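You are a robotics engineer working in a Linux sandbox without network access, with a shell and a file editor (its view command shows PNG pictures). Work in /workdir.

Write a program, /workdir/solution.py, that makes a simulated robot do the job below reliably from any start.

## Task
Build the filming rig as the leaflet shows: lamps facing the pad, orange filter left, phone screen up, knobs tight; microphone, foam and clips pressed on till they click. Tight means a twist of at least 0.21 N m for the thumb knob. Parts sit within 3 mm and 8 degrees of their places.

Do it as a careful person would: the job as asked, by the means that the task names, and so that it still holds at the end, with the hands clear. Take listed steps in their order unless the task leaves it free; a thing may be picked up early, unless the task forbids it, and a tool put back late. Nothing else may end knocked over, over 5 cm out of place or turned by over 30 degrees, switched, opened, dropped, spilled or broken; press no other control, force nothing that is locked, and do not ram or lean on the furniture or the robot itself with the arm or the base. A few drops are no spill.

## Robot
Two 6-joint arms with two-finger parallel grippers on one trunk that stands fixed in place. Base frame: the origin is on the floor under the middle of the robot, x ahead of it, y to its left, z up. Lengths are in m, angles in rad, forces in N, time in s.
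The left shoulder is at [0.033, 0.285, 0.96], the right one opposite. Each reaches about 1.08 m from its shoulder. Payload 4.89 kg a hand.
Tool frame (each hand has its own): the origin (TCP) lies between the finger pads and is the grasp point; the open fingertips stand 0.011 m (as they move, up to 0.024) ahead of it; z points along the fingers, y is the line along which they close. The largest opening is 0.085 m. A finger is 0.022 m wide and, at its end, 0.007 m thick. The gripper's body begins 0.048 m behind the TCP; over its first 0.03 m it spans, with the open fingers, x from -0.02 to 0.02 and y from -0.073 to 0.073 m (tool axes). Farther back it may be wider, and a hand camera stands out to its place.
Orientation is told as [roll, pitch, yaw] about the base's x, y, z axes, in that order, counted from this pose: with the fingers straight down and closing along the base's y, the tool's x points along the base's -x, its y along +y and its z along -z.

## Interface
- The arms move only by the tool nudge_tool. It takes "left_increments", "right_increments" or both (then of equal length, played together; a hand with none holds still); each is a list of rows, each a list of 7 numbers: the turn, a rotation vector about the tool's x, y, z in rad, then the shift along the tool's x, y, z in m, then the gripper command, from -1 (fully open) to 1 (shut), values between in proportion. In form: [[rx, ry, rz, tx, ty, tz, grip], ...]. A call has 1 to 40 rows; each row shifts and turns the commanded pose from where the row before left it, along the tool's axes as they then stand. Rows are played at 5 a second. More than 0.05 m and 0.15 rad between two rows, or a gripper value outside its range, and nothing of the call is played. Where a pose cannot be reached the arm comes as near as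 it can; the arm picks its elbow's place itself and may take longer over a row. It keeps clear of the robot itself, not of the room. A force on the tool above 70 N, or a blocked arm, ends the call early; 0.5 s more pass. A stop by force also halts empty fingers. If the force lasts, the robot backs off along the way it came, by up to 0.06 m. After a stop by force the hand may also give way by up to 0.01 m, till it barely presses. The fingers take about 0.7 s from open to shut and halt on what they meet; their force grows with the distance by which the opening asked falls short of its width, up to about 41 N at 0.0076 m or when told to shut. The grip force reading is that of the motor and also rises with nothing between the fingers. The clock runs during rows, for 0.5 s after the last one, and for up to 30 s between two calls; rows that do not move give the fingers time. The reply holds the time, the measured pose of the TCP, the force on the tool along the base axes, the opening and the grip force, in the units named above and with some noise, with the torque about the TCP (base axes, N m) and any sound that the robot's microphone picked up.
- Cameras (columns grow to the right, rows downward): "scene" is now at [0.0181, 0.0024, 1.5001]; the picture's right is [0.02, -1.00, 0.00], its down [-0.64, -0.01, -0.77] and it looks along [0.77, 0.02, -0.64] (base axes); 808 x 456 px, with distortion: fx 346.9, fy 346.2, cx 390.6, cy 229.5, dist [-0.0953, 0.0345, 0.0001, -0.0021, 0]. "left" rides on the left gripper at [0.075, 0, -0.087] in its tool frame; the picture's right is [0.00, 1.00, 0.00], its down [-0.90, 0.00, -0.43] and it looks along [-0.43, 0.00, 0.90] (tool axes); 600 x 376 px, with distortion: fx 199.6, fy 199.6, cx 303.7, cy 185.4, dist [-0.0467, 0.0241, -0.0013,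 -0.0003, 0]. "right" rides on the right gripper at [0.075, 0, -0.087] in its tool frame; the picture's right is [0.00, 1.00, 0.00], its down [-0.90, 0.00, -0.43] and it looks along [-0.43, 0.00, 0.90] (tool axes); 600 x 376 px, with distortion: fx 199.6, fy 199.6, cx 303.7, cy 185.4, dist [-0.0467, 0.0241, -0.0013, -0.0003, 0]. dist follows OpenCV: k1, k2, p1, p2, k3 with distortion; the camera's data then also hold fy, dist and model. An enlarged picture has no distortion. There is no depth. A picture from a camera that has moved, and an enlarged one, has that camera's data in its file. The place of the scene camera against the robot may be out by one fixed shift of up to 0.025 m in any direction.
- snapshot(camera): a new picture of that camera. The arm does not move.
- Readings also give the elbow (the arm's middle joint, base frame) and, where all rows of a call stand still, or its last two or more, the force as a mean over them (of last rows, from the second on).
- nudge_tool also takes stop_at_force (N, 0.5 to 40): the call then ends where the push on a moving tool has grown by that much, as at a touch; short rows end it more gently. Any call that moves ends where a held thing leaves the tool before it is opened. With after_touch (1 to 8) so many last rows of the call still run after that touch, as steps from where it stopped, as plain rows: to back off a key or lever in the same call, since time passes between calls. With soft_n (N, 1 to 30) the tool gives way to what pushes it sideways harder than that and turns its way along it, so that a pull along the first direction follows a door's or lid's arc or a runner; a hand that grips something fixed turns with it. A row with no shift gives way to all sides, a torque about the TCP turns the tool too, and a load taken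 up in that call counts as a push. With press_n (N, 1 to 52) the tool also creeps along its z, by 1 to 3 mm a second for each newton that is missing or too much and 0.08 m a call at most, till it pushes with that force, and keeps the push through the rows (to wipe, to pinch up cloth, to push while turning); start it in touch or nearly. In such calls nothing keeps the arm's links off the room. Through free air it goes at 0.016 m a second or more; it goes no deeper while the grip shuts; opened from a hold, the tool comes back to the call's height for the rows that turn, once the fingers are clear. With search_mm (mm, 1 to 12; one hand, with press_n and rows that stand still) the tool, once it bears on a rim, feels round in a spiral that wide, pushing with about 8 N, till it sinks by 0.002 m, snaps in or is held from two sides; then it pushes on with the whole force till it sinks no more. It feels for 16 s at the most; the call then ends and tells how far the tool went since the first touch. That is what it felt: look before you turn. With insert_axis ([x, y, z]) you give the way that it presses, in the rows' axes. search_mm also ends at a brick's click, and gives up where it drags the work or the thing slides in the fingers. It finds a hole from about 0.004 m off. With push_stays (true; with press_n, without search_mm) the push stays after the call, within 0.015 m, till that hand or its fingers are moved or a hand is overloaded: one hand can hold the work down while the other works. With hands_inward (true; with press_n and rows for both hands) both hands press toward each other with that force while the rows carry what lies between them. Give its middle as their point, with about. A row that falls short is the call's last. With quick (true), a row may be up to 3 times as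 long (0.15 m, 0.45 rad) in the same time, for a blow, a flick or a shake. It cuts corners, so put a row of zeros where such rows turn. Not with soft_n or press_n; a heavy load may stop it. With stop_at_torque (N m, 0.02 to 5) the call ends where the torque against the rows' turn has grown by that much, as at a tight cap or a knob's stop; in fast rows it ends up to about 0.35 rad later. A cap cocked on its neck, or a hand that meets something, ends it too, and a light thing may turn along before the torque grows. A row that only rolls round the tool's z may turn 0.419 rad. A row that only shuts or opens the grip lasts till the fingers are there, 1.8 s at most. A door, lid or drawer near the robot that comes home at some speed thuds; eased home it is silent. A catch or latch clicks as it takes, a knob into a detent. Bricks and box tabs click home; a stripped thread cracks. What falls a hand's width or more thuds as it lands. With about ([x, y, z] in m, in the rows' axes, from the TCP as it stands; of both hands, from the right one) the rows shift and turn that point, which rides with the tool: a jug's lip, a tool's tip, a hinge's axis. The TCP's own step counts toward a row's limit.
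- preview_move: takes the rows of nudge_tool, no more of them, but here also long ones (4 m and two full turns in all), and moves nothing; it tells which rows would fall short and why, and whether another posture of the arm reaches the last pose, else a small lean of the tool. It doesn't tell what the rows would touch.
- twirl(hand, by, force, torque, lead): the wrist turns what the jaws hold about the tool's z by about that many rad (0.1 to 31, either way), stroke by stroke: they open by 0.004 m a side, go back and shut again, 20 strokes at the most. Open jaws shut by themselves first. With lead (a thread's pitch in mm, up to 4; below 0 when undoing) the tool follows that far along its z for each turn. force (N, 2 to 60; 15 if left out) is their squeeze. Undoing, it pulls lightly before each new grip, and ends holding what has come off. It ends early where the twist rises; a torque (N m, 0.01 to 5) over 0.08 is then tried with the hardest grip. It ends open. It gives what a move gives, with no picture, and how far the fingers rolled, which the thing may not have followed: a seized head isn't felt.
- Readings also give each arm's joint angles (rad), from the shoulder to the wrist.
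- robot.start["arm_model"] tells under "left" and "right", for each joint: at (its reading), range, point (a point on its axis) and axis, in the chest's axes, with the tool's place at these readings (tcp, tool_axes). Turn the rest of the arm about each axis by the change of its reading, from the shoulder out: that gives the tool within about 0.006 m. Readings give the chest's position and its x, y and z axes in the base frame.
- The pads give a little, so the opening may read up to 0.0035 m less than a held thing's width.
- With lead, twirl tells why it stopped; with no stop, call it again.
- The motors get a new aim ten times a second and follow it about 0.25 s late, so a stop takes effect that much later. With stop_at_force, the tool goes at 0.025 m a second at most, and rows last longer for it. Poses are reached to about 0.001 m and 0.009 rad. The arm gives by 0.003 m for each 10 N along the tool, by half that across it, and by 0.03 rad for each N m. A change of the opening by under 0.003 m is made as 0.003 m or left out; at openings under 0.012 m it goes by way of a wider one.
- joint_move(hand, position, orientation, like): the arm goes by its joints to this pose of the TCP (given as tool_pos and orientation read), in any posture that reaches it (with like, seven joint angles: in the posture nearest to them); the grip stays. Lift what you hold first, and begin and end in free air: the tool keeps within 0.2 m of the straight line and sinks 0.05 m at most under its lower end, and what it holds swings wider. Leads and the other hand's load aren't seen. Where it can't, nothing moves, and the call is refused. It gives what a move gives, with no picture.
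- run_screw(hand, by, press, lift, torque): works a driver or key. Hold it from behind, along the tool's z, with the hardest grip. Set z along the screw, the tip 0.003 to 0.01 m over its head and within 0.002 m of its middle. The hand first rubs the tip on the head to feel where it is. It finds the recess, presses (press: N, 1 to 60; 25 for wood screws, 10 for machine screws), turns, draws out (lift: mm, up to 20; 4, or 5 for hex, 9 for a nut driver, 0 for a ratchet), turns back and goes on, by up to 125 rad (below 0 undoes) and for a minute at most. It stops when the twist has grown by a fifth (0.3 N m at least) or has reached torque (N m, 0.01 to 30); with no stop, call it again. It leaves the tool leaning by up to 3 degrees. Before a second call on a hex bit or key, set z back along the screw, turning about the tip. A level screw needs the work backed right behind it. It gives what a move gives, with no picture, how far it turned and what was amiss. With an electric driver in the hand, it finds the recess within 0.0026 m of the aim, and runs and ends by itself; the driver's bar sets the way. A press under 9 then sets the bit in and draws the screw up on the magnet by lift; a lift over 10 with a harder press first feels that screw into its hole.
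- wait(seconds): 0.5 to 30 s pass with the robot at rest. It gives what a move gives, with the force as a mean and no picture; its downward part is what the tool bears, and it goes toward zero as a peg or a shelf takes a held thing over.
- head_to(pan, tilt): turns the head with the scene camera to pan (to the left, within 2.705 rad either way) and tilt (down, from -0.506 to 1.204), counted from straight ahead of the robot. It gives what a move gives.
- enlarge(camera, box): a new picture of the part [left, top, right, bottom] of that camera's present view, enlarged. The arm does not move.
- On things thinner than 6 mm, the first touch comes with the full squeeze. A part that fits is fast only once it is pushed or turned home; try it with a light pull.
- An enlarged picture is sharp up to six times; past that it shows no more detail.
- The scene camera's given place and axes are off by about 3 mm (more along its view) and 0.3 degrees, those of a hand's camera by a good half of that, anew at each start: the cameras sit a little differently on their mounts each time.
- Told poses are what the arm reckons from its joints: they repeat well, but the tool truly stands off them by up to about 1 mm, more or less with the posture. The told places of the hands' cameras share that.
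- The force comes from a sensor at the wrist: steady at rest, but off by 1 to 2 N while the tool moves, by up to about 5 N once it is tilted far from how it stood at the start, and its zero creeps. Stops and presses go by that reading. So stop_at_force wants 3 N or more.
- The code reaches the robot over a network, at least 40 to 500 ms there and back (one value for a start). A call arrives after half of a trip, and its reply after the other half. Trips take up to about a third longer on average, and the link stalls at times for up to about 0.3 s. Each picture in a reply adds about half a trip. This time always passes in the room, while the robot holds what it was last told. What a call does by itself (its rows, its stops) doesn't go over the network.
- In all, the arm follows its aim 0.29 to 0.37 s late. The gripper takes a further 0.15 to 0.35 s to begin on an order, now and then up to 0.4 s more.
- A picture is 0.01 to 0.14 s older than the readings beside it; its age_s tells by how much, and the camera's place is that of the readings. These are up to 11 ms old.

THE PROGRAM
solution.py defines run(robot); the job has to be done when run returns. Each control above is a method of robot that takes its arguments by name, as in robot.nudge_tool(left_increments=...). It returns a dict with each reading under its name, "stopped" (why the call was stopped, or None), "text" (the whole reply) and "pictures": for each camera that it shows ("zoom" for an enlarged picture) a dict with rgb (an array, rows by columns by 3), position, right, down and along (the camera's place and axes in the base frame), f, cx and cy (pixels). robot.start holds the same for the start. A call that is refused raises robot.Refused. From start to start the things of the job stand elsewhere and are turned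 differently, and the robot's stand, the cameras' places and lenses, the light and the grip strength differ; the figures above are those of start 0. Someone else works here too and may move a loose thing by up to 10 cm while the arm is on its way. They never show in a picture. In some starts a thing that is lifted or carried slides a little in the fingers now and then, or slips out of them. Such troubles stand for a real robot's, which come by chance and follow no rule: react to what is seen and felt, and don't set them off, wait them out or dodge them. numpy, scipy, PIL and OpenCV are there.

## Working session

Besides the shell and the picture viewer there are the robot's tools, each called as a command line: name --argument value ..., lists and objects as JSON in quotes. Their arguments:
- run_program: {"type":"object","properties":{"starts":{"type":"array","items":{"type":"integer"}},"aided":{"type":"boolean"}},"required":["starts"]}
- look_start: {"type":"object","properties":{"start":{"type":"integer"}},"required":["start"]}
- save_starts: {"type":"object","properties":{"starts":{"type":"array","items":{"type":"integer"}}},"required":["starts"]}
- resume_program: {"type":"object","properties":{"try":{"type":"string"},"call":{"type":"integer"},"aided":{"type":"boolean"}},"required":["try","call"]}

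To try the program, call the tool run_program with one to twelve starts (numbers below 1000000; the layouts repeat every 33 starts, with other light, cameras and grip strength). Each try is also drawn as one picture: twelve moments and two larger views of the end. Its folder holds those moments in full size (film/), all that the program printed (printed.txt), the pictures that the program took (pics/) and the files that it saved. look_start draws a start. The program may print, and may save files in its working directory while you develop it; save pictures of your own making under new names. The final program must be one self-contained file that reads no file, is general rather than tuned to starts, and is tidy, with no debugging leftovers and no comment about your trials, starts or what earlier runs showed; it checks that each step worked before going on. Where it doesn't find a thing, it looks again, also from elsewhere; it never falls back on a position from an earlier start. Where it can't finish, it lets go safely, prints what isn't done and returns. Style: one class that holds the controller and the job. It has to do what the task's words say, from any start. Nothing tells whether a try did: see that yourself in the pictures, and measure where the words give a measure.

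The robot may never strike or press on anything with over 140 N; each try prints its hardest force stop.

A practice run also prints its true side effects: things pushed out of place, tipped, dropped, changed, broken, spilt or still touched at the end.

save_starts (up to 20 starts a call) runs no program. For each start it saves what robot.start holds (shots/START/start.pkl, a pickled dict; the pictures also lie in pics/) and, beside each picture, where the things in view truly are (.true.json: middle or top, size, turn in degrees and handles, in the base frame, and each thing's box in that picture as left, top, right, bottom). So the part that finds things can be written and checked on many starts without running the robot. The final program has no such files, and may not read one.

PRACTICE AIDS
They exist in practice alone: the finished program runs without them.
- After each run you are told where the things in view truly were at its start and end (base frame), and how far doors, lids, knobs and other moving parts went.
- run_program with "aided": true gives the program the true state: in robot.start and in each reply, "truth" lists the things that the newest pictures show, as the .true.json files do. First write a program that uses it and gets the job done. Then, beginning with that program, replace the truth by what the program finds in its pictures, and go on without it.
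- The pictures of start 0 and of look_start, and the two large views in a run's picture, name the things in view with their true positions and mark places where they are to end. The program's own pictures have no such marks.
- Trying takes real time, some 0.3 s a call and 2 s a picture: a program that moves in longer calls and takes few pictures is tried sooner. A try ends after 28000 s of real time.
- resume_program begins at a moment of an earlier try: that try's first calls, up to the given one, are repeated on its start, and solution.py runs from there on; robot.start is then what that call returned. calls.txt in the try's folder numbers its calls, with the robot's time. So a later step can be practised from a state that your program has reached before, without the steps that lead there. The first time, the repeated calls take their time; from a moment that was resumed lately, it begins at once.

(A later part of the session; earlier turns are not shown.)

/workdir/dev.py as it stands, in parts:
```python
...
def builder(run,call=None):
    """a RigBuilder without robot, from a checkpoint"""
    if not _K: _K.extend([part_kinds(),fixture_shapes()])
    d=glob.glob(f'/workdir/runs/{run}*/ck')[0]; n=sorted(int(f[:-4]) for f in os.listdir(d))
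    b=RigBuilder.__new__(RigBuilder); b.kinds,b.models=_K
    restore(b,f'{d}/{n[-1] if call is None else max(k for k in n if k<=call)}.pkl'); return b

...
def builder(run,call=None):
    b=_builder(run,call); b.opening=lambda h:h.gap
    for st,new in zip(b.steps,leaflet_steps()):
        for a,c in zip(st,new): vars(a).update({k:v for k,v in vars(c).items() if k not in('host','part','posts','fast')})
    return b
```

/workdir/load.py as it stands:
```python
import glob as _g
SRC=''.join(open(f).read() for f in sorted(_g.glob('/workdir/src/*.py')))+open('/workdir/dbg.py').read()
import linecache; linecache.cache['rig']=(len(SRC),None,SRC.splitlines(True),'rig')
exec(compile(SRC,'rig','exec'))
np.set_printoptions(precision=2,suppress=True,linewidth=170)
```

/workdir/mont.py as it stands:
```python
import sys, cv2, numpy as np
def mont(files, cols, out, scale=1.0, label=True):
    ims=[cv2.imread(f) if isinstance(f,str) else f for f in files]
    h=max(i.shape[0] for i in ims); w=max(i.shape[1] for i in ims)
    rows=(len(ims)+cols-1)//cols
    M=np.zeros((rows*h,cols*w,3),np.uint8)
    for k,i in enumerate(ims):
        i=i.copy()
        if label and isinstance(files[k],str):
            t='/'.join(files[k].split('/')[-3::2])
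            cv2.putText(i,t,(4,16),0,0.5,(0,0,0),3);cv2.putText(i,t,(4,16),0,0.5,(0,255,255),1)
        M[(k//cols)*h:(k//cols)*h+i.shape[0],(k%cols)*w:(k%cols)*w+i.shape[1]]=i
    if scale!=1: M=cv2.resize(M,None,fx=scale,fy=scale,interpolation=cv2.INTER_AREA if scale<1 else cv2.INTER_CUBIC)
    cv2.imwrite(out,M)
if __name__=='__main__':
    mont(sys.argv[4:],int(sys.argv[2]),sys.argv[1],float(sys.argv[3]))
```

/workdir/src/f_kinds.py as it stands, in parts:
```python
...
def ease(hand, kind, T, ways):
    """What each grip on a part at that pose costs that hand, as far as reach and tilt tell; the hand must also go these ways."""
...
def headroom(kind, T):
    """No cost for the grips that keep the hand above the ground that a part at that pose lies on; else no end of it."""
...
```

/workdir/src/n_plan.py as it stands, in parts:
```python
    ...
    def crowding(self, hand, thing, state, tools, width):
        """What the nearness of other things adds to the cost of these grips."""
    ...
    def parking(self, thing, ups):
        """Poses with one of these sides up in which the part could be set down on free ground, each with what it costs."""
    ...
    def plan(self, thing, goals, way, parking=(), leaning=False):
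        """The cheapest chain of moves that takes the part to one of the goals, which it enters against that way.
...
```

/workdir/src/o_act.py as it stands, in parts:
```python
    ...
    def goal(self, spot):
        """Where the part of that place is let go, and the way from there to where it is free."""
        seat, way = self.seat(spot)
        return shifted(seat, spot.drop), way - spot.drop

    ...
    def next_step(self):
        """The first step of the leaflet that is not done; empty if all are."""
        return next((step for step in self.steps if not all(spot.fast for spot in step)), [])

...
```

```bash
cd /workdir; export OMP_NUM_THREADS=1 PYTHONPATH=.:$PYTHONPATH; python mont.py tmp/m.png 2 1 runs/029_start24/ov/0499_inspect0.jpg runs/029_start24/ov/0499_inspect1.jpg runs/029_start24/ov/0507_inspect0.jpg runs/029_start24/ov/0507_inspect1.jpg; cat dev.py; grep -n "bridge" logs/029_start24.log | head -20 | cut -c1-200; grep -n -i "wall" logs/029_start24.log | head
```

```text
import sys; sys.path.insert(0,'/workdir')
import load
from load import *
import pickle,glob,json,time
from mont import mont
NAMES={'rig base':'base','linen stage pad':'pad','shoe lamp':'lamp','lamp battery':'battery','orange lamp filter':'orange filter','blue lamp filter':'blue filter','rig upright':'upright','phone bridge':'bridge','phone':'phone','microphone':'microphone','foam windshield':'foam','thumb knob':'knob','phone clip':'clip'}
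def truth(s):
    out=[]
    for c in ('scene','left','right'):
        for t in json.load(open(f'/workdir/shots/{s%33}/pics/000_{c}.true.json'))['things']:
            if t['name'] in NAMES and not any(o['centre']==t['centre'] for o in out): out.append(dict(t,kind=NAMES[t['name']]))
    return out
def view_of(v,cam=None):
    w=make_view(dict(rgb=v['rgb'],f=v['f'],cx=v['centre'][0]+.5,cy=v['centre'][1]+.5),v['pose'] if cam is None else cam); w.tool=v['tool']; return w
def overlay(view,things,scale=1,labels=()):
    im=cv2.resize(view.rgb[...,::-1],None,fx=scale,fy=scale,interpolation=cv2.INTER_CUBIC)
    for sh,T in things:
        i=visible_edges(sh,T,view)
        for u,v in (project(view,place(T,sh.edge[i]))[0]+.5)*scale-.5: cv2.circle(im,(int(u*8),int(v*8)),5,(0,255,0),-1,cv2.LINE_AA,3)
    return im
_tips=None
def survey_of(s):
    global _tips
    _tips=_tips or fixture_shapes()['fingertips']
    d=pickle.load(open(f'/workdir/data/s{s}.pkl','rb')); M={}
    for h in SIDE:
        v=view_of(d[h]['pics'][0]); T,_=refine(_tips,v.tool,[v],[.003]*3+[.004]*3,reaches=(5,4,3,2,1.2,.7,.4)); M[h]=inv(T)@v.pose
    V=[]
    for i,v in enumerate(d['survey']):
        h='right' if i<9 else 'left'; w=view_of(v,v['tool']@M[h]); w.hand=h; V.append(w)
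    return V
STARTS=sorted(int(f.split('/s')[-1][:-4]) for f in glob.glob('/workdir/data/s*.pkl'))
def ortho(V,z,x0=.55,x1=1.1,y0=-.62,y1=.72,res=.001):
    xs=np.arange(x1,x0,-res); ys=np.arange(y1,y0,-res)
    P=np.stack(np.broadcast_arrays(xs[:,None],ys[None],z),-1); best=np.full(P.shape[:2],-1.); im=np.zeros(P.shape,np.uint8)
    for v in V:
        px=project(v,P)[0]; q=-unit(P-v.pose[:3,3])[...,2]*in_frame(v,px); m=q>np.maximum(best,0)
        im[m]=cv2.remap(v.rgb[...,::-1].copy(),px.astype(np.float32),None,cv2.INTER_LINEAR)[m]; best[m]=q[m]
    return im
def toneview(v):
    col={'red':(0,0,255),'orange':(0,128,255),'yellow':(0,255,255),'green':(0,255,0),'blue':(255,0,0),'white':(255,255,255),'dark':(160,0,160),'hole':(0,0,0)}
    im=np.full(v.rgb.shape,110.)
    for t,c in col.items():
        a=np.clip(v.tones[...,TONES.index(t)]/50,0,1)[...,None]; im=im*(1-a)+a*np.array(c)
    return im.astype(np.uint8)
def grainview(v):
    g=v.grain; h=np.dstack([(np.arctan2(g[...,1],g[...,0])+np.pi)*90/np.pi,np.full(g.shape[:2],255),np.linalg.norm(g,axis=2)*255]).astype(np.uint8); return cv2.cvtColor(h,cv2.COLOR_HSV2BGR)

def load_ov(f,models=None):
    """views, poses of an overlay pickle"""
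    import pickle,cv2,load
    vs,Ts=pickle.load(open(f,'rb')); out=[]
    for v in vs:
        bl=[] if models is None else [(models[n],T) for n,T in zip(('finger','finger','palm'),v['blockers'])]
        w=load.make_view(dict(rgb=cv2.imdecode(v['rgb'],1),f=v['f'],cx=v['centre'][0]+.5,cy=v['centre'][1]+.5),v['pose'],bl); w.tool=v['tool']; out.append(w)
    return out,Ts

_K=[]
def builder(run,call=None):
    """a RigBuilder without robot, from a checkpoint"""
    if not _K: _K.extend([part_kinds(),fixture_shapes()])
    d=glob.glob(f'/workdir/runs/{run}*/ck')[0]; n=sorted(int(f[:-4]) for f in os.listdir(d))
    b=RigBuilder.__new__(RigBuilder); b.kinds,b.models=_K
    restore(b,f'{d}/{n[-1] if call is None else max(k for k in n if k<=call)}.pkl'); return b

def world(s):
    """a RigBuilder without robot after the first survey of that layout"""
    if not _K: _K.extend([part_kinds(),fixture_shapes()])
    d=pickle.load(open(f'/workdir/data/w{s}.pkl','rb')); b=RigBuilder.__new__(RigBuilder); b.kinds,b.models=_K
    b.things=[Record(kind=k,shape=k.shape,pose=None,support=0.0,host=None,hint=None,misses=[],pressed=False) for k in b.kinds.values() for _ in range(k.count)]
    for t,T in zip(b.things,d.pop('poses')): t.pose=T
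    b.fixtures=[Record(shape=b.models[n],pose=T) for n,T in zip(('left tray','right tray','leaflet'),d.pop('fix'))]; vars(b).update(d)
    b.steps=leaflet_steps(); b.base=b.steps[0][0].part=b.things[0]; b.steps[0][0].fast=True; b.decoys=[]; b.mishaps=0
    b.hands={n:Record(name=n,gap=FULL_OPEN,load=None,aim=PARKED[n]) for n in SIDE}; b.opening=lambda h:h.gap
    return b
_builder=builder
def builder(run,call=None):
    b=_builder(run,call); b.opening=lambda h:h.gap
    for st,new in zip(b.steps,leaflet_steps()):
        for a,c in zip(st,new): vars(a).update({k:v for k,v in vars(c).items() if k not in('host','part','posts','fast')})
    return b
30:  38    88 stock bridge at [819. 532. 761.] up [ 0. -0.  1.] low 754.5 
522: 398   965 ==== checkpoint bridge real 596 cpu 91 MB 368
526: 403   980 inspect bridge support 0.87 of [0.64 0.87 0.87] [0.51 0.82 0.8 ] d [-0.3  0.9 -0.4] r [-12.1  -1.4  -0.2] at [819. 532. 760.] up [ 0.03 -0.21  0.98] low 745.2
528: 403   980 ==== checkpoint bridge real 604 cpu 94 MB 368
531: 407   989 inspect bridge support 0.84 of [0.84 0.84 0.78] [0.76 0.77 0.7 ] d [ 0.3 -0.   0.9] r [   4.2  -38.  -175.9] at [819. 532. 761.] up [-0.03  0.21  0.98] low 746.0
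533: 407   989 ==== checkpoint bridge real 610 cpu 97 MB 368
536: 411  1000 inspect bridge support 0.83 of [0.83 0.82 0.78] [0.75 0.74 0.71] d [ 0.1  0.2 -1.7] r [ 0.3 -0.1  0.1] at [819. 533. 760.] up [-0.04  0.21  0.98] low 744.4
538: 411  1000 ==== checkpoint bridge real 621 cpu 101 MB 368
571: 447  1098   recheck bridge 0.85 0.75 d [ 0.3 -1.   0.1] r [0.1 0.2 0. ]
579: 451  1108 inspect bridge support 0.86 of [0.86 0.86 0.85] [0.81 0.81 0.8 ] d [ 0.2 -0.2  1.5] r [-0.5  0.1 -0.1] at [819. 532. 761.] up [-0.03  0.21  0.98] low 745.7
581: 451  1108 ==== checkpoint bridge real 686 cpu 128 MB 386
584: 455  1117 inspect bridge support 0.84 of [0.84 0.84 0.84] [0.78 0.78 0.77] d [-0.   0.2 -0.5] r [   4.3  -37.9 -175.9] at [819. 533. 761.] up [ 0.03 -0.2   0.98] low 745.6
586: 455  1117 ==== checkpoint bridge real 692 cpu 131 MB 386
589: 459  1128 inspect bridge support 0.89 of [0.88 0.9  0.89] [0.82 0.85 0.84] d [-0.   0.1 -1.4] r [ 2.2 -0.2  0.1] at [819. 533. 759.] up [ 0.04 -0.17  0.99] low 745.4
591: 459  1128 ==== checkpoint bridge real 698 cpu 134 MB 386
624: 495  1222   recheck bridge 0.83 0.74 d [ 0.1 -1.   0. ] r [-1.3  0.1  0. ]
632: 499  1234 inspect bridge support 0.84 of [0.84 0.73 0.83] [0.76 0.63 0.75] d [-0.2 -0.5  0.4] r [-1.5  0.  -0.1] at [819. 532. 760.] up [ 0.04 -0.19  0.98] low 744.9
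634: 499  1234 ==== checkpoint bridge real 760 cpu 160 MB 393
637: 503  1244 inspect bridge support 0.87 of [0.86 0.87 0.85] [0.81 0.81 0.8 ] d [-0.2  0.3  0.3] r [   4.5  -36.2 -176.2] at [819. 533. 760.] up [-0.03  0.21  0.98] low 744.8
639: 503  1244 ==== checkpoint bridge real 766 cpu 163 MB 393
```

View /workdir/tmp/m.png

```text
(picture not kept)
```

```bash
cd /workdir; cat src/m_class.py
```

```text
# ---------------------------------------------------------------- the robot and its job

ON_TABLE = [0.004, 0.004, 0.0005, 0.001, 0.001, 0.02]
PARKED = {name: pose((0.4, -0.365 * side, 1.16), DOWN) for name, side in SIDE.items()}
TRAY_NEAR = {name: np.array([0.83, 0.06 - 0.305 * side, TABLE]) for name, side in SIDE.items()}
OVERHEAD = {name: pose((0.65, -0.2 * side, 1.15), DOWN) for name, side in SIDE.items()}


class Trouble(Exception):
    """Something did not work out; look tells whether things may lie otherwise than thought."""

    def __init__(self, reason, look=True):
        super().__init__(reason)
        self.look = look


class RigBuilder:
    """Controls the robot and does the job."""

    def __init__(self, robot):
        self.robot, self.reply = robot, robot.start
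        self.kinds, self.models = part_kinds(), fixture_shapes()
        self.things = [Record(kind=kind, shape=kind.shape, pose=None, support=0.0, host=None, hint=None, misses=[], pressed=False)
                       for kind in self.kinds.values() for _ in range(kind.count)]
        self.fixtures, self.decoys, self.hands = [], [], {}
        self.wall, self.steps, self.base = 0.65, leaflet_steps(), None
        self.clicks, self.surveys, self.mishaps, self.stale = 0, 0, 0, True
        for name in SIDE:
            hand = self.hands[name] = Record(name=name, gap=FULL_OPEN, load=None, views=[], retreat=[], calibrated=False, lens=robot.start["pictures"][name])
            hand.aim = self.measured(hand)
            hand.mount = hand.told_mount = inv(hand.aim) @ told_pose(hand.lens)

    # ------------------------------------------------------------ moving

    def reading(self, hand, name):
        return np.array(self.reply[f"{hand.name}_{name}"], float)

    def measured(self, hand):
        turn = Rotation.from_euler("xyz", self.reading(hand, "orientation")).as_matrix()
        return pose(self.reading(hand, "tool_pos"), turn @ DOWN)

    def play(self, hand, poses, rest=2, **options):
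        """Sends the hand through the poses and lets it come to rest. Tells whether it went all the way.

        The robot takes rows to four decimals, so each row makes up for the rounding of those before it.
        """
        chain, rows = [hand.aim], []
        for T in poses:
            step = inv(chain[-1]) @ T
            rows.append(np.r_[rotvec(step[:3, :3]), step[:3, 3]].round(4))
            chain.append(chain[-1] @ pose(rows[-1][3:], rot(rows[-1][:3])))
        rows = np.c_[rows + [np.zeros(6)] * rest, np.full(len(rows) + rest, 1 - 2 * hand.gap / FULL_OPEN)]
        for chunk in np.array_split(rows, -(-len(rows) // 40)):
            self.reply = self.robot.nudge_tool(**{hand.name + "_increments": chunk.tolist()}, **options)
            self.clicks += any(sound in str(self.reply.get("heard")) for sound in ("click", "snap"))
            log("   play", hand.name, len(chunk), options, brief(self, hand, chain[-1]))  #D
            stop = self.reply["stopped"] or ("out of reach" if "out of reach" in self.reply["text"] else "")
            if stop:
                break
        here = self.measured(hand)
        if "as far along as the tool got" in stop:
            way = path(chain[:1] + chain, 0.1 * MM)
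            hand.aim = way[np.linalg.norm(inv(here) @ way - np.eye(4), axis=1).dot([0.05, 0.05, 0.05, 1]).argmin()]
        else:
            hand.aim = here if stop or "press_n" in options else chain[-1]
        if "left the tool" in stop and hand.load and len(poses):
            self.play(hand, [], 5)
            self.check_grip(hand)
            raise Trouble("it slipped in the fingers", look=False)
        return not stop and np.linalg.norm(here[:3, 3] - chain[-1][:3, 3]) < 4 * MM

    def reckon(self, hand):
        """In free air, takes up what the aim has strayed from the arm beyond the arm's own scatter."""
        here = self.measured(hand)
        shift, turn = here[:3, 3] - hand.aim[:3, 3], rotvec(here[:3, :3] @ hand.aim[:3, :3].T)
        hand.aim = pose(here[:3, 3] - np.clip(shift, -0.4 * MM, 0.4 * MM), rot(-np.clip(turn, -0.004, 0.004)) @ here[:3, :3])

    def settle(self, hand, goal, back, tip=0 * Z, within=0.2 * MM):
        """Brings the given point of the tool exactly onto the line that leads back from a near goal.

        Each move ends a little off in a way of its own, so it is repeated till one ends well.
        """
        self.play(hand, line(hand.aim, goal, 0.004), 3)
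        self.reckon(hand)
        for number in range(10):
            miss = place(self.measured(hand), tip) - place(goal, tip)
            miss -= unit(back) * (miss @ unit(back))
            log("   settle", 1000 * miss)  #D
            if np.linalg.norm(miss) < within * (1 + 0.1 * number):
                break
            hand.aim = shifted(hand.aim, miss * (0.4 if number else 0.2))
            self.play(hand, [shifted(goal, 1.2 * MM * (unit(back) - unit(miss))), goal], 3)

    def creep(self, hand, goal, force, step):
        """Goes straight to the goal in steps of that length, but stops at a touch. Tells whether it got there."""
        return self.play(hand, line(hand.aim, goal, step), stop_at_force=force)

    def set_gap(self, hand, gap):
        hand.gap = float(np.clip(gap, 0, FULL_OPEN))
        self.play(hand, [], 1)

    def opening(self, hand):
        return float(np.clip(self.reading(hand, "opening"), 0, FULL_OPEN))

    def obstacles(self, without=None):
        return [thing for thing in self.things + self.fixtures
                if thing is not without and thing.pose is not None and not self.holder(thing)]

    def loose(self):
        return [thing for thing in self.things[1:] if thing.host is None]

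    def clearance(self, hand, poses, balls, obstacles=None, far=0.03, passing=False):
        """For each pose, how near the arm and the balls that ride on its tool come to anything, counted up to far.

        In passing the arm may use some of the berth that is given to the wall.
        """
        links = arm_at(hand.name, joints_of(hand.name, poses)[0])[1]
        points = np.concatenate([place(poses, balls[:, :3]), links], 1)
        radii = np.r_[balls[:, 3], np.full(links.shape[1], LINK_RADIUS)]
        gaps = np.minimum((np.minimum(points[..., 2] - TABLE, self.wall + 0.03 * passing - points[..., 1]) - radii).min(1), far)
        lows, highs = (points - radii[:, None]).min(1) - far, (points + radii[:, None]).max(1) + far
        for thing in [self.idle_arm(hand)] + (self.obstacles() if obstacles is None else obstacles):
            corners = place(thing.pose, thing.shape.corners)
            near = (lows < corners.max(0)).all(1) & (highs > corners.min(0)).all(1) & (gaps > -0.005)
            gaps[near] = np.minimum(gaps[near], gap_to(thing.shape, thing.pose, points[near], radii, far).min(1))
        return gaps

    def idle_arm(self, hand):
        """The room that the other arm takes up while it waits."""
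        return Record(shape=self.models["arm"], pose=shifted(PARKED[hand.name], -2 * PARKED[hand.name][1, 3] * Y))

    def outline(self, hand):
        """Balls that cover the hand as it is now, with what it holds."""
        balls = hand_balls(self.opening(hand))
        return np.vstack([balls, part_balls(hand.load.shape, hand.hold)]) if hand.load else balls

    def route(self, hand, goal):
        """A way to the goal that rises (after backing out, if need be), swings over all things and sinks; None if there is none."""
        balls = self.outline(hand)

        def room(poses):
            return self.clearance(hand, poses, balls, passing=True)

        def ramps(T):
            least = min(room(T[None])[0] - 1.5 * MM, 10 * MM)
            outs = [-back * T[:3, 2] for back in (0, 0.07, 0.14)]
            outs += [far * rot(way * np.pi / 4 * Z) @ X for far in (0.03, 0.07) for way in range(8)]
            for out, height in product(outs, (0, 0.03, 0.07, 0.12, 0.18, 0.26)):
                stops = [T] + [shifted(T, out)] * int(out.any())
                stops += [raised(hand.name, stops[-1], height)] * (height > 0)
                poses = np.concatenate([T[None]] + [line(A, B, 0.025) for A, B in zip(stops, stops[1:])])
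                gaps = room(poses)
                if gaps.min() >= least and gaps[-1] > 0.018 and not (out.any() and reach_room(hand.name, poses).min() < 0):
                    yield np.linalg.norm(out) + height, poses
                    if height > 0.2:
                        return

        if np.abs(inv(hand.aim) @ goal - np.eye(4)).max() < 0.2:
            straight = np.concatenate([hand.aim[None], line(hand.aim, goal, 0.005)])
            gaps = room(straight)
            if gaps.min() > min(gaps[0], gaps[-1], 8 * MM) - MM and reach_room(hand.name, straight).min() > 0:
                return line(hand.aim, goal, 0.015)
        pairs = sorted(product(ramps(hand.aim), ramps(goal)), key=lambda pair: pair[0][0] + pair[1][0])
        for stops, ((_, up), (_, down)) in product(([], [OVERHEAD[hand.name]]), pairs):
            stops = [up[-1], *stops, down[-1]]
            across = np.concatenate([up[-1:]] + [swing(hand.name, A, B) for A, B in zip(stops, stops[1:])])
            if (place(across, balls[:, :3])[..., 2] - balls[:, 3]).min() > TABLE + 0.065 and room(across).min() > 0.018:
                return np.concatenate([up[1:], across[1:], down[::-1][1:]])
        return None

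    def clear_way(self, hand):
        """Takes the other hand out of this one's way."""
        for other in self.hands.values():
            if other is not hand and np.linalg.norm(other.aim[:3, 3] - PARKED[other.name][:3, 3]) > 0.02:
                self.follow(other, PARKED[other.name])

    def travel(self, hand, goal):
        """Takes the hand to the goal through free air."""
        self.clear_way(hand)
        self.follow(hand, goal)

    def follow(self, hand, goal):
        way = self.route(hand, goal)
        if way is None:
            raise Trouble("no free way for the arm", look=False)
        self.play(hand, way)
        if self.reply["stopped"] or np.linalg.norm(self.measured(hand)[:3, 3] - goal[:3, 3]) > 0.015:
            raise Trouble("the arm was held up on its way")
        self.reckon(hand)

    # ------------------------------------------------------------ looking

    def blockers(self, hand, tool, past_load=True):
        """What is in the way of the hand's camera: fingers, palm and the held part."""
        gap = self.opening(hand)
        found = [(self.models["finger"], tool @ pose((0, side * gap / 2, tip_reach(gap)), rot(Z * np.pi * (side < 0))))
                 for side in (-1, 1)] + [(self.models["palm"], tool)]
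        return found + [(hand.load.shape, tool @ hand.hold)] if past_load and hand.load else found

    def window(self, hand, tool, point, radius):
        """The middle and half the size of the part of the camera's picture that shows the surroundings of a point."""
        lens = hand.lens
        seen = place(inv(tool @ hand.mount), point)
        ray = seen[:2] / seen[2]
        middle = lens["f"] * ray * (1 + lens["dist"][0] * (ray @ ray) + lens["dist"][1] * (ray @ ray) ** 2)
        size = np.array(lens["rgb"].shape[1::-1])
        half = size / 2 * np.clip(2 * lens["f"] * radius / seen[2] / size[1], 0.167, 1)
        return np.clip(middle + [lens["cx"], lens["cy"]], half, size - half), half

    def imagine(self, hand, tool, point, radius):
        """The view, without its picture, that shoot would give from that pose of the tool."""
        lens, (middle, half) = hand.lens, self.window(hand, tool, point, radius)
        zoom = len(lens["rgb"]) / 2 / half[1]
        return Record(rgb=lens["rgb"], pose=tool @ hand.mount, f=zoom * lens["f"], blockers=self.blockers(hand, tool),
                      centre=zoom * ([lens["cx"], lens["cy"]] - middle + half))

    def shoot(self, hand, point, radius, past_load=True):
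        """An enlarged picture of the surroundings of a point, from where the hand is."""
        middle, half = self.window(hand, hand.aim, point, radius)
        picture = self.robot.enlarge(camera=hand.name, box=np.r_[middle - half, middle + half].tolist())["pictures"]["zoom"]
        tool = told_pose(picture) @ inv(hand.told_mount)
        view = make_view(picture, tool @ hand.mount, self.blockers(hand, tool, past_load))
        view.tool = tool
        return view

    def calibrate(self, hand):
        """Finds how the hand's camera really sits, from where it sees the open fingertips."""
        view = self.shoot(hand, place(hand.aim, -0.002 * Z), 0.04)
        view.blockers = []
        T, support = refine(self.models["fingertips"], view.tool, [view], [0.0025] * 3 + [0.004] * 3)
        log("calibrate", hand.name, support, 1000 * (inv(T) @ view.pose - hand.mount)[:3, 3])  #D
        if support > 0.6:
            hand.mount = inv(T) @ view.pose
        return support > 0.6

    def veiled(self, thing, eyes):
        """For each of these places of a camera, the share of the part that other things hide."""
        marks = place(thing.pose, thing.shape.skin[::len(thing.shape.skin) // 16 + 1])
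        return np.mean([np.any([hidden(shape, place(inv(T), eyes), place(inv(T), mark)) for shape, T in self.others(thing)], 0)
                        for mark in marks], 0)

    def vantages(self, hand, point, distance, sight, thing=None, upright=0.0):
        """Tool poses from which the camera sees the point along about that sight, and most of the thing, best first.

        With upright the picture's long side is kept across the table.
        """
        leans = [rot(np.radians(lean) * rot(Z * np.radians(way)) @ X)
                 for lean in (0, 10, 20, 30, 40, 50) for way in (range(0, 360, 30) if lean else [0])]
        ray = hand.mount[:3, :3] @ unit(np.array([0, -0.33, 1]))
        spins = rot(np.radians(np.arange(0, 360, 20))[:, None] * Z) @ DOWN @ turn_onto(ray, Z)
        poses = np.tile(np.eye(4), (len(leans) * len(spins), 1, 1))
        poses[:, :3, :3] = (np.array(leans)[:, None] @ spins).reshape(-1, 3, 3)
        sights = poses[:, :3, :3] @ ray
        poses[:, :3, 3] = point - distance * sights - poses[:, :3, :3] @ hand.mount[:3, 3]
        journey = np.abs(joints_of(hand.name, poses)[0] - joints_of(hand.name, hand.aim)[0]).max(1)
        cost = angle(sights, sight) + 0.1 * journey + upright * np.abs(poses[:, 0, 1])
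        if thing is not None:
            cost += 1.5 * np.repeat(self.veiled(thing, point - distance * sights[::len(spins)]), len(spins))
        order = np.argsort(cost)
        poses = poses[order[reach_room(hand.name, poses[order]) > 0.005]]
        for batch in np.array_split(poses, len(poses) // 40 + 1):
            yield from batch[self.clearance(hand, batch, self.outline(hand)) > 0.02]

    def survey(self):
        """Overlapping pictures of the whole working area, each time from other places."""
        views, sight = [], -Z + 0.25 * min(self.surveys, 1) * rot(2.4 * self.surveys * Z) @ X
        self.surveys += 1
        for name, columns in (("right", (-0.44, -0.2, 0.04)), ("left", (0.27, 0.5))):
            hand = self.hands[name]
            if views and not self.fixtures:
                self.wall = tray_pose(views, TRAY_NEAR["right"])[1, 3] + 0.915
            for row, x in enumerate((0.66, 0.82, 0.98)):
                for y in columns[::(-1) ** row]:
                    views += self.look(hand, np.array([x, y, TABLE]), 0.14, 0.4, sight, upright=0.7)
        return views

    def look(self, hand, point, radius, distance, sight, thing=None, upright=0.0):
        """A list with a picture of that place, if the hand can get a view of it."""
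        for goal in islice(self.vantages(hand, point, distance, sight, thing, upright), 6):
            if self.route(hand, goal) is not None:
                self.travel(hand, goal)
                hand.calibrated = hand.calibrated or self.calibrate(hand)
                return [self.shoot(hand, point, radius)]
        return []

    def find_furniture(self, views):
        """Finds the trays and the leaflet, and from them the table's front edge, the wall and where the holders have their parts."""
        for name in SIDE:
            shape, T = self.models[name + " tray"], tray_pose(views, TRAY_NEAR[name])
            T = refine(shape, T, views, [0.002, 0.002, 1e-5, 1e-5, 1e-5, 0.01])[0]
            self.fixtures.append(Record(shape=shape, pose=T))
        left, right = (tray.pose for tray in self.fixtures)
        self.middle = (left[:3, 3] + right[:3, 3]) / 2
        self.front, self.wall = self.middle[0] - 0.195, self.middle[1] + 0.61
        self.fixtures.append(Record(shape=self.models["leaflet"], pose=leaflet_pose(views, self.middle)))
        self.area = self.middle[:2] + [[-0.22, -0.62], [0.28, 0.6]]
        holders = {"upright": [left @ pose((0.12, -0.1, 0.008)), right @ pose((0.12, 0.1, 0.008))],
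                   "microphone": [right @ pose((0.11, -0.09, 0.008))],
                   "orange filter": [left @ pose((-0.035, -0.015, 0.008), rot(Z * np.pi / 2))],
                   "blue filter": [right @ pose((-0.035, 0.015, 0.008), rot(Z * np.pi / 2))]}
        for thing in self.things:
            if thing.kind.name in holders:
                thing.pose = holders[thing.kind.name].pop()

    def mask(self, views, things):
        """Marks what these things and the wall hide in the views; parts may lie on the plates of trays and base."""
        beyond = [np.array(list(product(xs, ys, [0]))) for xs, ys in (((-0.4, 0, 0.4), (0.635, 0.9)), ((-0.5, -0.2), (0.4, 0.9)))]
        for view in views:
            cover(view, beyond, pose(self.middle))
            for thing in things:
                cover(view, thing.shape.solids[int(thing.shape.radius > 0.15):] or thing.shape.solids, thing.pose)

    def take_stock(self):
        """Looks the whole table over and finds the base and all loose parts, the most telling ones first."""
        views = self.survey()
        if not self.fixtures:
            self.find_furniture(views)
        self.mask(views, self.fixtures)
        self.find_base(views)
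        self.check_rig()
        bare = copies(views)
        self.mask(views, [self.base] + [thing for thing in self.things if thing.host])
        doubtful = []
        for thing in [thing for thing in self.loose() if not self.holder(thing)]:
            fit = self.recheck(thing, bare if self.aloft(thing) else views)
            if fit[1] > 0.45:
                self.mask(views, [thing])
            else:
                doubtful.append((thing, fit))
                thing.pose = None
        for thing, (T, score) in doubtful:
            if thing.kind.name == "lamp" and self.surveys == 1:
                for view in views:
                    cover(view, self.base.shape.solids, self.base.pose)
            thing.pose = self.find(thing, views, bare, [] if T is None else [(T, 0.21 + 1.6 * score)])
            log("stock", thing.kind.name, "" if thing.pose is None else lying(thing.pose, thing.shape), "" if T is None or thing.pose is None else moved(T, thing.pose, thing.shape))  #D
            self.mask(views, [thing] * (thing.pose is not None))
        show("survey", views, [(t.shape, t.pose) for t in self.obstacles() if hasattr(t, "kind")])  #D
        self.stale = False

    def recheck(self, thing, views):
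        """The pose of a loose part near where it was last seen, and its merit."""
        if thing.pose is None:
            return None, 0.0
        views = showing(views, thing.shape, thing.pose)
        T, support = refine(thing.shape, thing.pose, views, [0.002, 0.002, 0.0005, 0.02, 0.02, 0.03], self.others(thing))
        log("  recheck", thing.kind.name, "%.2f %.2f" % (support, merit(thing.shape, T, views, support)), moved(thing.pose, T, thing.shape))  #D
        return thing.pose, merit(thing.shape, T, views, support)

    def find(self, thing, views, bare, fits):
        """The likeliest pose of a loose part, of the given fits and those that the views suggest; None if there is none.

        The bare views also show what lies on the rig.
        """
        kind, shape = thing.kind, thing.shape

        def score(fit):
            middle = place(fit[0], shape.middle)
            taken = any(np.linalg.norm(place(other.pose, other.shape.middle) - middle) < 0.012 for other in self.obstacles(thing))
            return fit[1] - taken - (middle[0] < self.front - 0.025) - 0.15 * sum(name == kind.name and np.linalg.norm(point - middle) < 0.015 for name, point in self.decoys)

        spots = untried = [spot for tone in kind.tones for spot in likely_spots(views, tone, 0.8 * shape.radius, self.area, 4)]
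        while untried:
            fits.append(search(kind, views, untried))
            untried = sorted(untried, key=lambda spot: np.linalg.norm(spot - place(fits[-1][0], shape.middle)))[1:]
            untried = [spot for spot in untried if score(fits[-1]) < fits[-1][1] and np.linalg.norm(spot - fits[-1][0][:3, 3]) > 0.05]
        if thing.hint is not None and max(map(score, fits), default=0) < 0.6:
            spots += [spot for tone in kind.tones for spot in likely_spots(bare, tone, 0.8 * shape.radius, thing.hint[:2] + [[-0.1], [0.1]], 2)]
            spreads = [0.005 + 0.3 * shape.radius] * len(spots) + [0.01, 0.03, 0.03, 0.06, 0.06]
            fits += [rummage(kind, bare, spots + 5 * [thing.hint], spreads, ground) for ground in self.reliefs(thing)]
            fits += [self.recheck(Record(**{**vars(thing), "pose": self.seat(spot)[0]}), bare)
                     for spot in self.next_step() if spot.kind == kind.name and spot.part is None]
        log("  shares", np.array([fit[1] for fit in fits]), np.array([score(fit) for fit in fits]))  #D
        return max((fit for fit in fits if score(fit) > 0.2), key=score, default=(None, 0))[0]

    def reliefs(self, thing):
        """What the part may have come to rest on: the low things alone and, if there are any, the high ones too."""
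        things = [other for other in self.obstacles(thing) if other is not self.fixtures[2]]
        low = [other for other in things if other.pose[2, 3] < TABLE + 0.1]
        return [relief(low)] + [relief(things)] * (len(low) < len(things))

    def aloft(self, thing):
        """Whether a loose part was last seen on top of something."""
        return thing.pose is not None and place(thing.pose, thing.shape.corners)[:, 2].min() > MAT + 0.016

    def rig_shape(self):
        """The base with all that is built on it, as one shape."""
        base = self.things[0]
        solids = [(place(inv(base.pose) @ thing.pose, points), tone) for thing in self.things if thing.host
                  for points, tone in zip(thing.shape.solids, thing.shape.tones)]
        return make_shape(list(zip(base.shape.solids, base.shape.tones)) + solids, pitch=4) if solids else base.shape

    def find_base(self, views):
        """Finds the base roughly, with what is built on it."""
        base = self.things[0]
        rig = Record(**{**vars(base.kind), "shape": self.rig_shape()})
        if self.base is None:
            base.pose = search(rig, views, likely_spots(views, "slate", 0.13, self.area, 4) or [self.middle])[0]
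        else:
            fits = [refine(rig.shape, guess, views, ON_TABLE)
                    for guess in (base.pose, search(rig, views, [place(base.pose, rig.shape.middle)], 8)[0])]
            log("rig", np.array([fit[1] for fit in fits]), moved(base.pose, fits[1][0], base.shape))  #D
            self.relocate(base, fits[int(fits[1][1] > fits[0][1] + 0.1)][0])

    def check_rig(self):
        """Takes a close look at the base and what is built on it. Parts that have left their places count as loose again."""
        base, shape, first = self.things[0], self.rig_shape(), self.steps[0][0]
        point = place(base.pose, shape.middle)
        views = self.look_around(self.nearest_hand(point), point, 0.14, 0.23 + shape.high[2], 2, 0.3)
        T, support = refine(shape, base.pose, views, ON_TABLE)
        log("base", support, moved(base.pose, T, base.shape), lying(T, base.shape)); show("base", views, [(shape, T)])  #D
        if support < 0.5:
            raise Trouble("the base can't be found")
        self.relocate(base, T)
        self.base, first.part, first.fast = base, base, True
        for spot in [spot for step in self.steps[1:] for spot in step if spot.part]:
            if any(support.part is None for support in [spot.host] + spot.posts) or not self.confirm(spot.part, spot, views, leeway(spot.part) + 2 * MM):
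                spot.part.host, spot.part.hint = None, spot.part.pose[:3, 3].copy()
                spot.part, spot.fast = None, False
            elif self.slid_out(spot):
                spot.fast = False

    def others(self, thing):
        """The things around this one, as they may hide it."""
        return [(other.shape, other.pose) for other in self.obstacles(thing)]

    def look_around(self, hand, point, radius, distance, count, lean=0.45, thing=None):
        """Pictures of a place, or of the thing there, from several sides, which change with each mishap."""
        outward = unit((point - SHOULDER * [1, SIDE[hand.name], 1]) * [1, 1, 0])
        views = [view for way in np.linspace(-1.3, 1.3, count) + 0.9 * self.mishaps
                 for view in self.look(hand, point, radius, distance, rot(lean * np.cross(rot(way * Z) @ outward, Z)) @ -Z, thing)]
        if not views:
            raise Trouble("the cameras can't get a view of it")
        return views

    def nearest_hand(self, point):
        return self.hands["left" if point[1] > 0 else "right"]

    def inspect(self, thing):
        """Looks closely at a loose part and finds how it lies."""
        shape, point = thing.shape, place(thing.pose, thing.shape.middle)
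        views = self.look_around(self.nearest_hand(point), point, shape.radius + 0.015, max(0.19, 2 * shape.radius + 0.03), 2, thing=thing)

        def fitted(guess):
            T, support = refine(shape, guess, views, [0.002] * 3 + [0.03] * 3, self.others(thing))
            return merit(shape, T, views, support), support, T

        fits = [fitted(thing.pose)]
        if not self.aloft(thing):
            masked = copies(views)
            self.mask(masked, [other for other in self.obstacles(thing) if other.shape.high[2] < 0.1])
            fits.append(fitted(search(thing.kind, masked, [point], 3)[0]))
        if max(fit[1] for fit in fits) < 0.75:
            fits += [fitted(T) for T in wander(shape, thing.pose, views, pose(point), [0.006] * 3 + [0.2] * 3)]
        if max(fit[1] for fit in fits) < 0.7:
            fits += [fitted(rummage(thing.kind, views, [point], [0.3 * shape.radius], ground)[0]) for ground in self.reliefs(thing)]
        if thing.kind.name in FLAT:
            fits.append(fitted(max(fits, key=lambda fit: fit[0])[2] @ pose(2 * shape.skin[:, 2].mean() * Z, rot(np.pi * X))))
        score, thing.support, T = max(fits, key=lambda fit: fit[0] + 0.005 * fit[2][2, 2])
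        log("inspect", thing.kind.name, "support %.2f of" % thing.support, np.array([f[1] for f in fits]), np.array([f[0] for f in fits]), moved(thing.pose, T, shape), lying(T, shape)); show("inspect", views, [(shape, T)])  #D
        if thing.support < 0.5 or score < 0.45 - 0.03 * self.mishaps:
            self.decoys.append((thing.kind.name, point))
            thing.pose, thing.hint = None, point
            raise Trouble("it is not where it was")
        thing.pose = T
```

```bash
cd /workdir; export OMP_NUM_THREADS=1 PYTHONPATH=.:$PYTHONPATH; cat src/d_arm.py; cat > tmp/t1.py <<'E'
from dev import *
load.log=lambda *a:print(*a); load.show=lambda *a:None
np.set_printoptions(precision=3,suppress=True,linewidth=200)
b=builder('029_start24',403)
th=b.things[1]; print(th.kind.name, th.pose, b.wall, b.mishaps)
spot=b.next_step()[0]; seat,way=b.goal(spot); print(seat)
kind=th.kind
for h in b.hands.values():
    for nm,T,ways,mg in (('start',th.pose,[0*Z,LIFT*Z],3.5*MM),('seat',seat,[0*Z,way/2,way,way+HOVER*Z],2*MM)):
        e=ease(h.name,kind,T,[ways[0],ways[-1]])+headroom(kind,T)
        ok=np.isfinite(e); print(h.name,nm,'ease ok',ok.sum())
        st=Record(pose=T,ways=ways,margin=mg,daring=0.0)
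        c=np.full(e.shape,np.inf)
        for w in np.unique(kind.widths):
            l,g=np.nonzero(ok&(kind.widths==w))
            if len(l): c[l,g]=e[l,g]+b.crowding(h,th,st,T@kind.grips[l,g],w)
            print('   w',w,len(l),np.isfinite(c[l,g]).sum(), c[l,g].min() if len(l) else '')
print(b.plan(th,[(seat,0)],way))
pk=b.parking(th,kind.stands); print(len(pk)); 
for T,c in pk: print(T[:3,3],np.degrees(np.arctan2(T[1,0],T[0,0])),c)
print(b.plan(th,[(seat,0)],way,pk))
E
python tmp/t1.py
```

```text
# ---------------------------------------------------------------- arms and hands

SIDE = {"left": -1.0, "right": 1.0}
SHOULDER = np.array([0.06, -0.42, 0.96])
UPPER_ARM, FOREARM, OFFSET, WRIST, HAND = 0.425, 0.392, 0.134, 0.1, 0.242
FULL_OPEN = 0.085


def joints_of(hand, T):
    """Elbow-up joint angles for tool poses, and the wrist's distance from the shoulder."""
    mirror = np.array([1, SIDE[hand], 1])
    x, z = T[..., :3, 0] * mirror, T[..., :3, 2] * mirror
    wrist = T[..., :3, 3] * mirror - SHOULDER - HAND * z
    q1 = np.arctan2(wrist[..., 1], wrist[..., 0]) - np.arcsin(np.minimum(OFFSET / np.hypot(wrist[..., 0], wrist[..., 1]), 1))
    out = np.stack([np.cos(q1), np.sin(q1), 0 * q1], -1)
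    inward = np.cross(Z, out)
    link = unit(np.cross(z, inward))
    end = wrist - WRIST * link
    ahead, up = np.sum(end * out, -1), end[..., 2]
    stretch = np.hypot(ahead, up)
    q3 = np.arccos(np.clip((stretch ** 2 - UPPER_ARM ** 2 - FOREARM ** 2) / (2 * UPPER_ARM * FOREARM), -1, 1))
    q2 = np.arctan2(ahead, up) - np.arctan2(FOREARM * np.sin(q3), UPPER_ARM + FOREARM * np.cos(q3))
    q4 = q2 + q3 + np.pi / 2 - np.arctan2(np.sum(link * out, -1), link[..., 2])
    q6 = np.arctan2(np.sum(np.cross(x, link) * z, -1), -np.sum(link * x, -1))
    return np.stack([q1, q2, q3, q4, angle(z, -inward), q6], -1), stretch


def arm_at(hand, q):
    """Tool poses for joint angles, and the centres of balls that cover the arm's links."""
    q1, q2, q3, q4, q5, q6 = (q[..., k, None] for k in range(6))
    out = np.concatenate([np.cos(q1), np.sin(q1), 0 * q1], -1)
    inward = np.cross(Z, out)

    def slope(a):
        return np.sin(a) * out + np.cos(a) * Z

    elbow = SHOULDER + UPPER_ARM * slope(q2)
    end = elbow + FOREARM * slope(q2 + q3)
    link = slope(q2 + q3 - q4 + np.pi / 2)
    knuckle = end + OFFSET * inward
    wrist = knuckle + WRIST * link
    z = np.sin(q5) * slope(q2 + q3 - q4 + np.pi) - np.cos(q5) * inward
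    x = -np.cos(q6) * link - np.sin(q6) * np.cross(z, link)
    mirror = np.array([1, SIDE[hand], 1])
    T = np.zeros(q.shape[:-1] + (4, 4))
    T[..., :3, :] = np.stack([x * mirror, np.cross(z * mirror, x * mirror), z * mirror, (wrist + HAND * z) * mirror], -1)
    T[..., 3, 3] = 1
    balls = [end + (elbow - end) * k for k in (0, 0.15, 0.3, 0.5)] + [end - 0.03 * inward, end + 0.06 * inward]
    balls += [knuckle - 0.02 * link, knuckle + 0.04 * link, wrist - 0.02 * z, wrist + 0.04 * z]
    return T, np.stack(balls, -2) * mirror


LINK_RADIUS = 0.068


def reach_room(hand, T):
    """How far tool poses are from the limits of the arm, in m or its like (below zero: beyond)."""
    q, stretch = joints_of(hand, T)
    return np.min([0.812 - stretch, stretch - 0.3, 0.15 * (3.0 - np.abs(q[..., 5])),
                   0.15 * (1.2 - np.abs(q[..., 4] - np.pi / 2))], 0)


def tip_reach(opening):
    """How far the fingertips stand ahead of the tool's origin."""
    return np.sqrt(0.0575 ** 2 - (opening / 2 - 0.0055) ** 2) - 0.033


def hand_balls(opening):
    """Balls (x, y, z, radius) that cover the hand; the first FINGER_BALLS are its fingertips."""
    half, tip = opening / 2 / MM, tip_reach(opening) / MM
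    finger = [(x, half + y, tip - z, 0) for x, z in ((-10, 0), (0, 0), (10, 0), (-11, 2), (11, 2)) for y in (0, 7.3)]
    finger += [(x, half + 3.7, tip - z, 3.7) for x in (-7.3, 0, 7.3) for z in (4, 11, 18, 26, 33)]
    finger += [(x, half + 9.5, tip - z, 4) for x in (-3.5, 3.5) for z in (12, 21, 30)]
    inner, outer = np.array([half + 7.5, tip - 45]), np.array([half + 24, tip - 51])
    links = [(x, *(inner + k * ([13, -89] - inner)), 8) for x in (-11, 0, 11) for k in (0, 0.3, 0.6)]
    links += [(x, *(outer + k * ([64, -70 - 0.26 * opening / MM] - outer)), 9)
              for x in (-6, 6) for k in (0, 0.25, 0.5, 0.75, 1)]
    links += [(0, half + 14, tip - 42, 9), (0, 45, -92, 14)]
    fingers = [(x, s * y, z, r) for group in (finger, links) for s in (-1, 1) for x, y, z, r in group]
    body = [(0, y, z, r) for y, z, r in ((-10, -70, 21), (10, -70, 21), (-18, -92, 28), (18, -92, 28))]
    body += [(0, 0, z, 42) for z in (-125, -150, -175)] + [(-38, y, z, 19) for y in (-8, 8) for z in (-98, -116)]
    body += [(84, 0, -106, 25), (60, 0, -118, 12)]
    return np.array(fingers + body) * MM


FINGER_BALLS = 62


def line(A, B, step=0.02):
    """Poses on the straight way from A to B, without A."""
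    shift, turn = B[:3, 3] - A[:3, 3], rotvec(B[:3, :3] @ A[:3, :3].T)
    count = int(max(np.linalg.norm(shift) / step, np.linalg.norm(turn) / (5 * step))) + 1
    return np.array([pose(A[:3, 3] + k * shift, rot(k * turn) @ A[:3, :3]) for k in np.arange(1, count + 1) / count])


def path(stops, step):
    """Poses on the straight ways from stop to stop, without the first."""
    return np.concatenate([line(A, B, step) for A, B in zip(stops, stops[1:])])


def swing(hand, A, B):
    """Poses on the way from A to B by the joints, without A; it starts and ends gently."""
    qa, qb = joints_of(hand, A)[0], joints_of(hand, B)[0]
    probe = arm_at(hand, np.linspace(qa, qb, 21))[0]
    steps = inv(probe[:-1]) @ probe[1:]
    count = int(26 * max(np.linalg.norm(steps[:, :3, 3], axis=1).max() / 0.045,
                         np.linalg.norm(rotvec(steps[:, :3, :3]), axis=1).max() / 0.14)) + 1
    share = np.arange(1, count + 1) / count
    share -= 0.045 * np.sin(2 * np.pi * share)
    return np.concatenate([arm_at(hand, qa + share[:-1, None] * (qb - qa))[0], B[None]])


def raised(hand, T, height):
    """The pose that much higher, drawn in toward the shoulder as far as reach demands."""
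    inward = unit((SHOULDER * [1, SIDE[hand], 1] - T[:3, 3]) * [1, 1, 0])
    options = np.array([shifted(T, height * Z + back * inward) for back in np.arange(0, 0.3, 0.01)])
    return options[np.argmax(reach_room(hand, options) >= min(0.004, reach_room(hand, T)))]


def gap_to(shape, T, points, radii, far=0.05):
    """The distance of each ball from a thing, counted up to far."""
    local = place(inv(T), points)
    gaps = np.linalg.norm(np.maximum(np.maximum(shape.low - local, local - shape.high), 0), axis=-1) - radii
    near = gaps < far
    outside = np.concatenate([depths(shape, batch).min(-1) for batch in np.array_split(local[near], near.sum() // 2000 + 1)])
    exact = outside - np.broadcast_to(radii, gaps.shape)[near]
    gaps[near] = np.where(outside > 0, np.maximum(exact, gaps[near]), exact)
    return np.minimum(gaps, far)
bridge [[ 0.998  0.051 -0.024  0.819]
 [-0.045  0.977  0.21   0.531]
 [ 0.034 -0.208  0.978  0.754]
 [ 0.     0.     0.     1.   ]] 0.7191023475528584 1
[[ 0.968 -0.25  -0.001  0.781]
 [ 0.25   0.968  0.003  0.128]
 [-0.    -0.003  1.     0.901]
 [ 0.     0.     0.     1.   ]]
left start ease ok 708
   w 0.0075 0 0 
   w 0.010400000000000001 306 0 inf
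   w 0.026000000000000002 334 0 inf
   w 0.0628 68 0 inf
left seat ease ok 1531
   w 0.0075 0 0 
   w 0.010400000000000001 474 460 0.44702147544220416
   w 0.026000000000000002 830 805 1.2840164887274386
   w 0.0628 227 224 0.05616414726625272
right start ease ok 0
   w 0.0075 0 0 
   w 0.010400000000000001 0 0 
   w 0.026000000000000002 0 0 
   w 0.0628 0 0 
right seat ease ok 932
   w 0.0075 0 0 
   w 0.010400000000000001 266 266 0.4781634321512373
   w 0.026000000000000002 535 497 1.284016488727439
   w 0.0628 131 128 0.1086286551542825
(inf, None)
13
[0.774 0.609 0.74 ] 0.0 0.17854608153698798
[0.914 0.629 0.74 ] 0.0 0.34236922239519574
[0.774 0.499 0.748] 29.999999999999996 0.4684832682898932
[0.774 0.499 0.748] 119.99999999999999 0.4684832682898932
[0.774 0.499 0.748] 150.0 0.4684832682898932
[0.864 0.419 0.748] 29.999999999999996 0.5394071481895537
[0.864 0.419 0.748] 59.99999999999999 0.5394071481895537
[0.864 0.419 0.748] 150.0 0.5394071481895537
[ 0.844 -0.411  0.74 ] 0.0 0.7032131020017541
[ 0.844 -0.411  0.74 ] 29.999999999999996 0.7032131020017541
[ 0.844 -0.411  0.74 ] 89.99999999999999 0.7032131020017541
[ 0.844 -0.411  0.74 ] 150.0 0.7032131020017541
[ 0.854 -0.191  0.748] 150.0 0.9039610029925144
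(inf, None)
```

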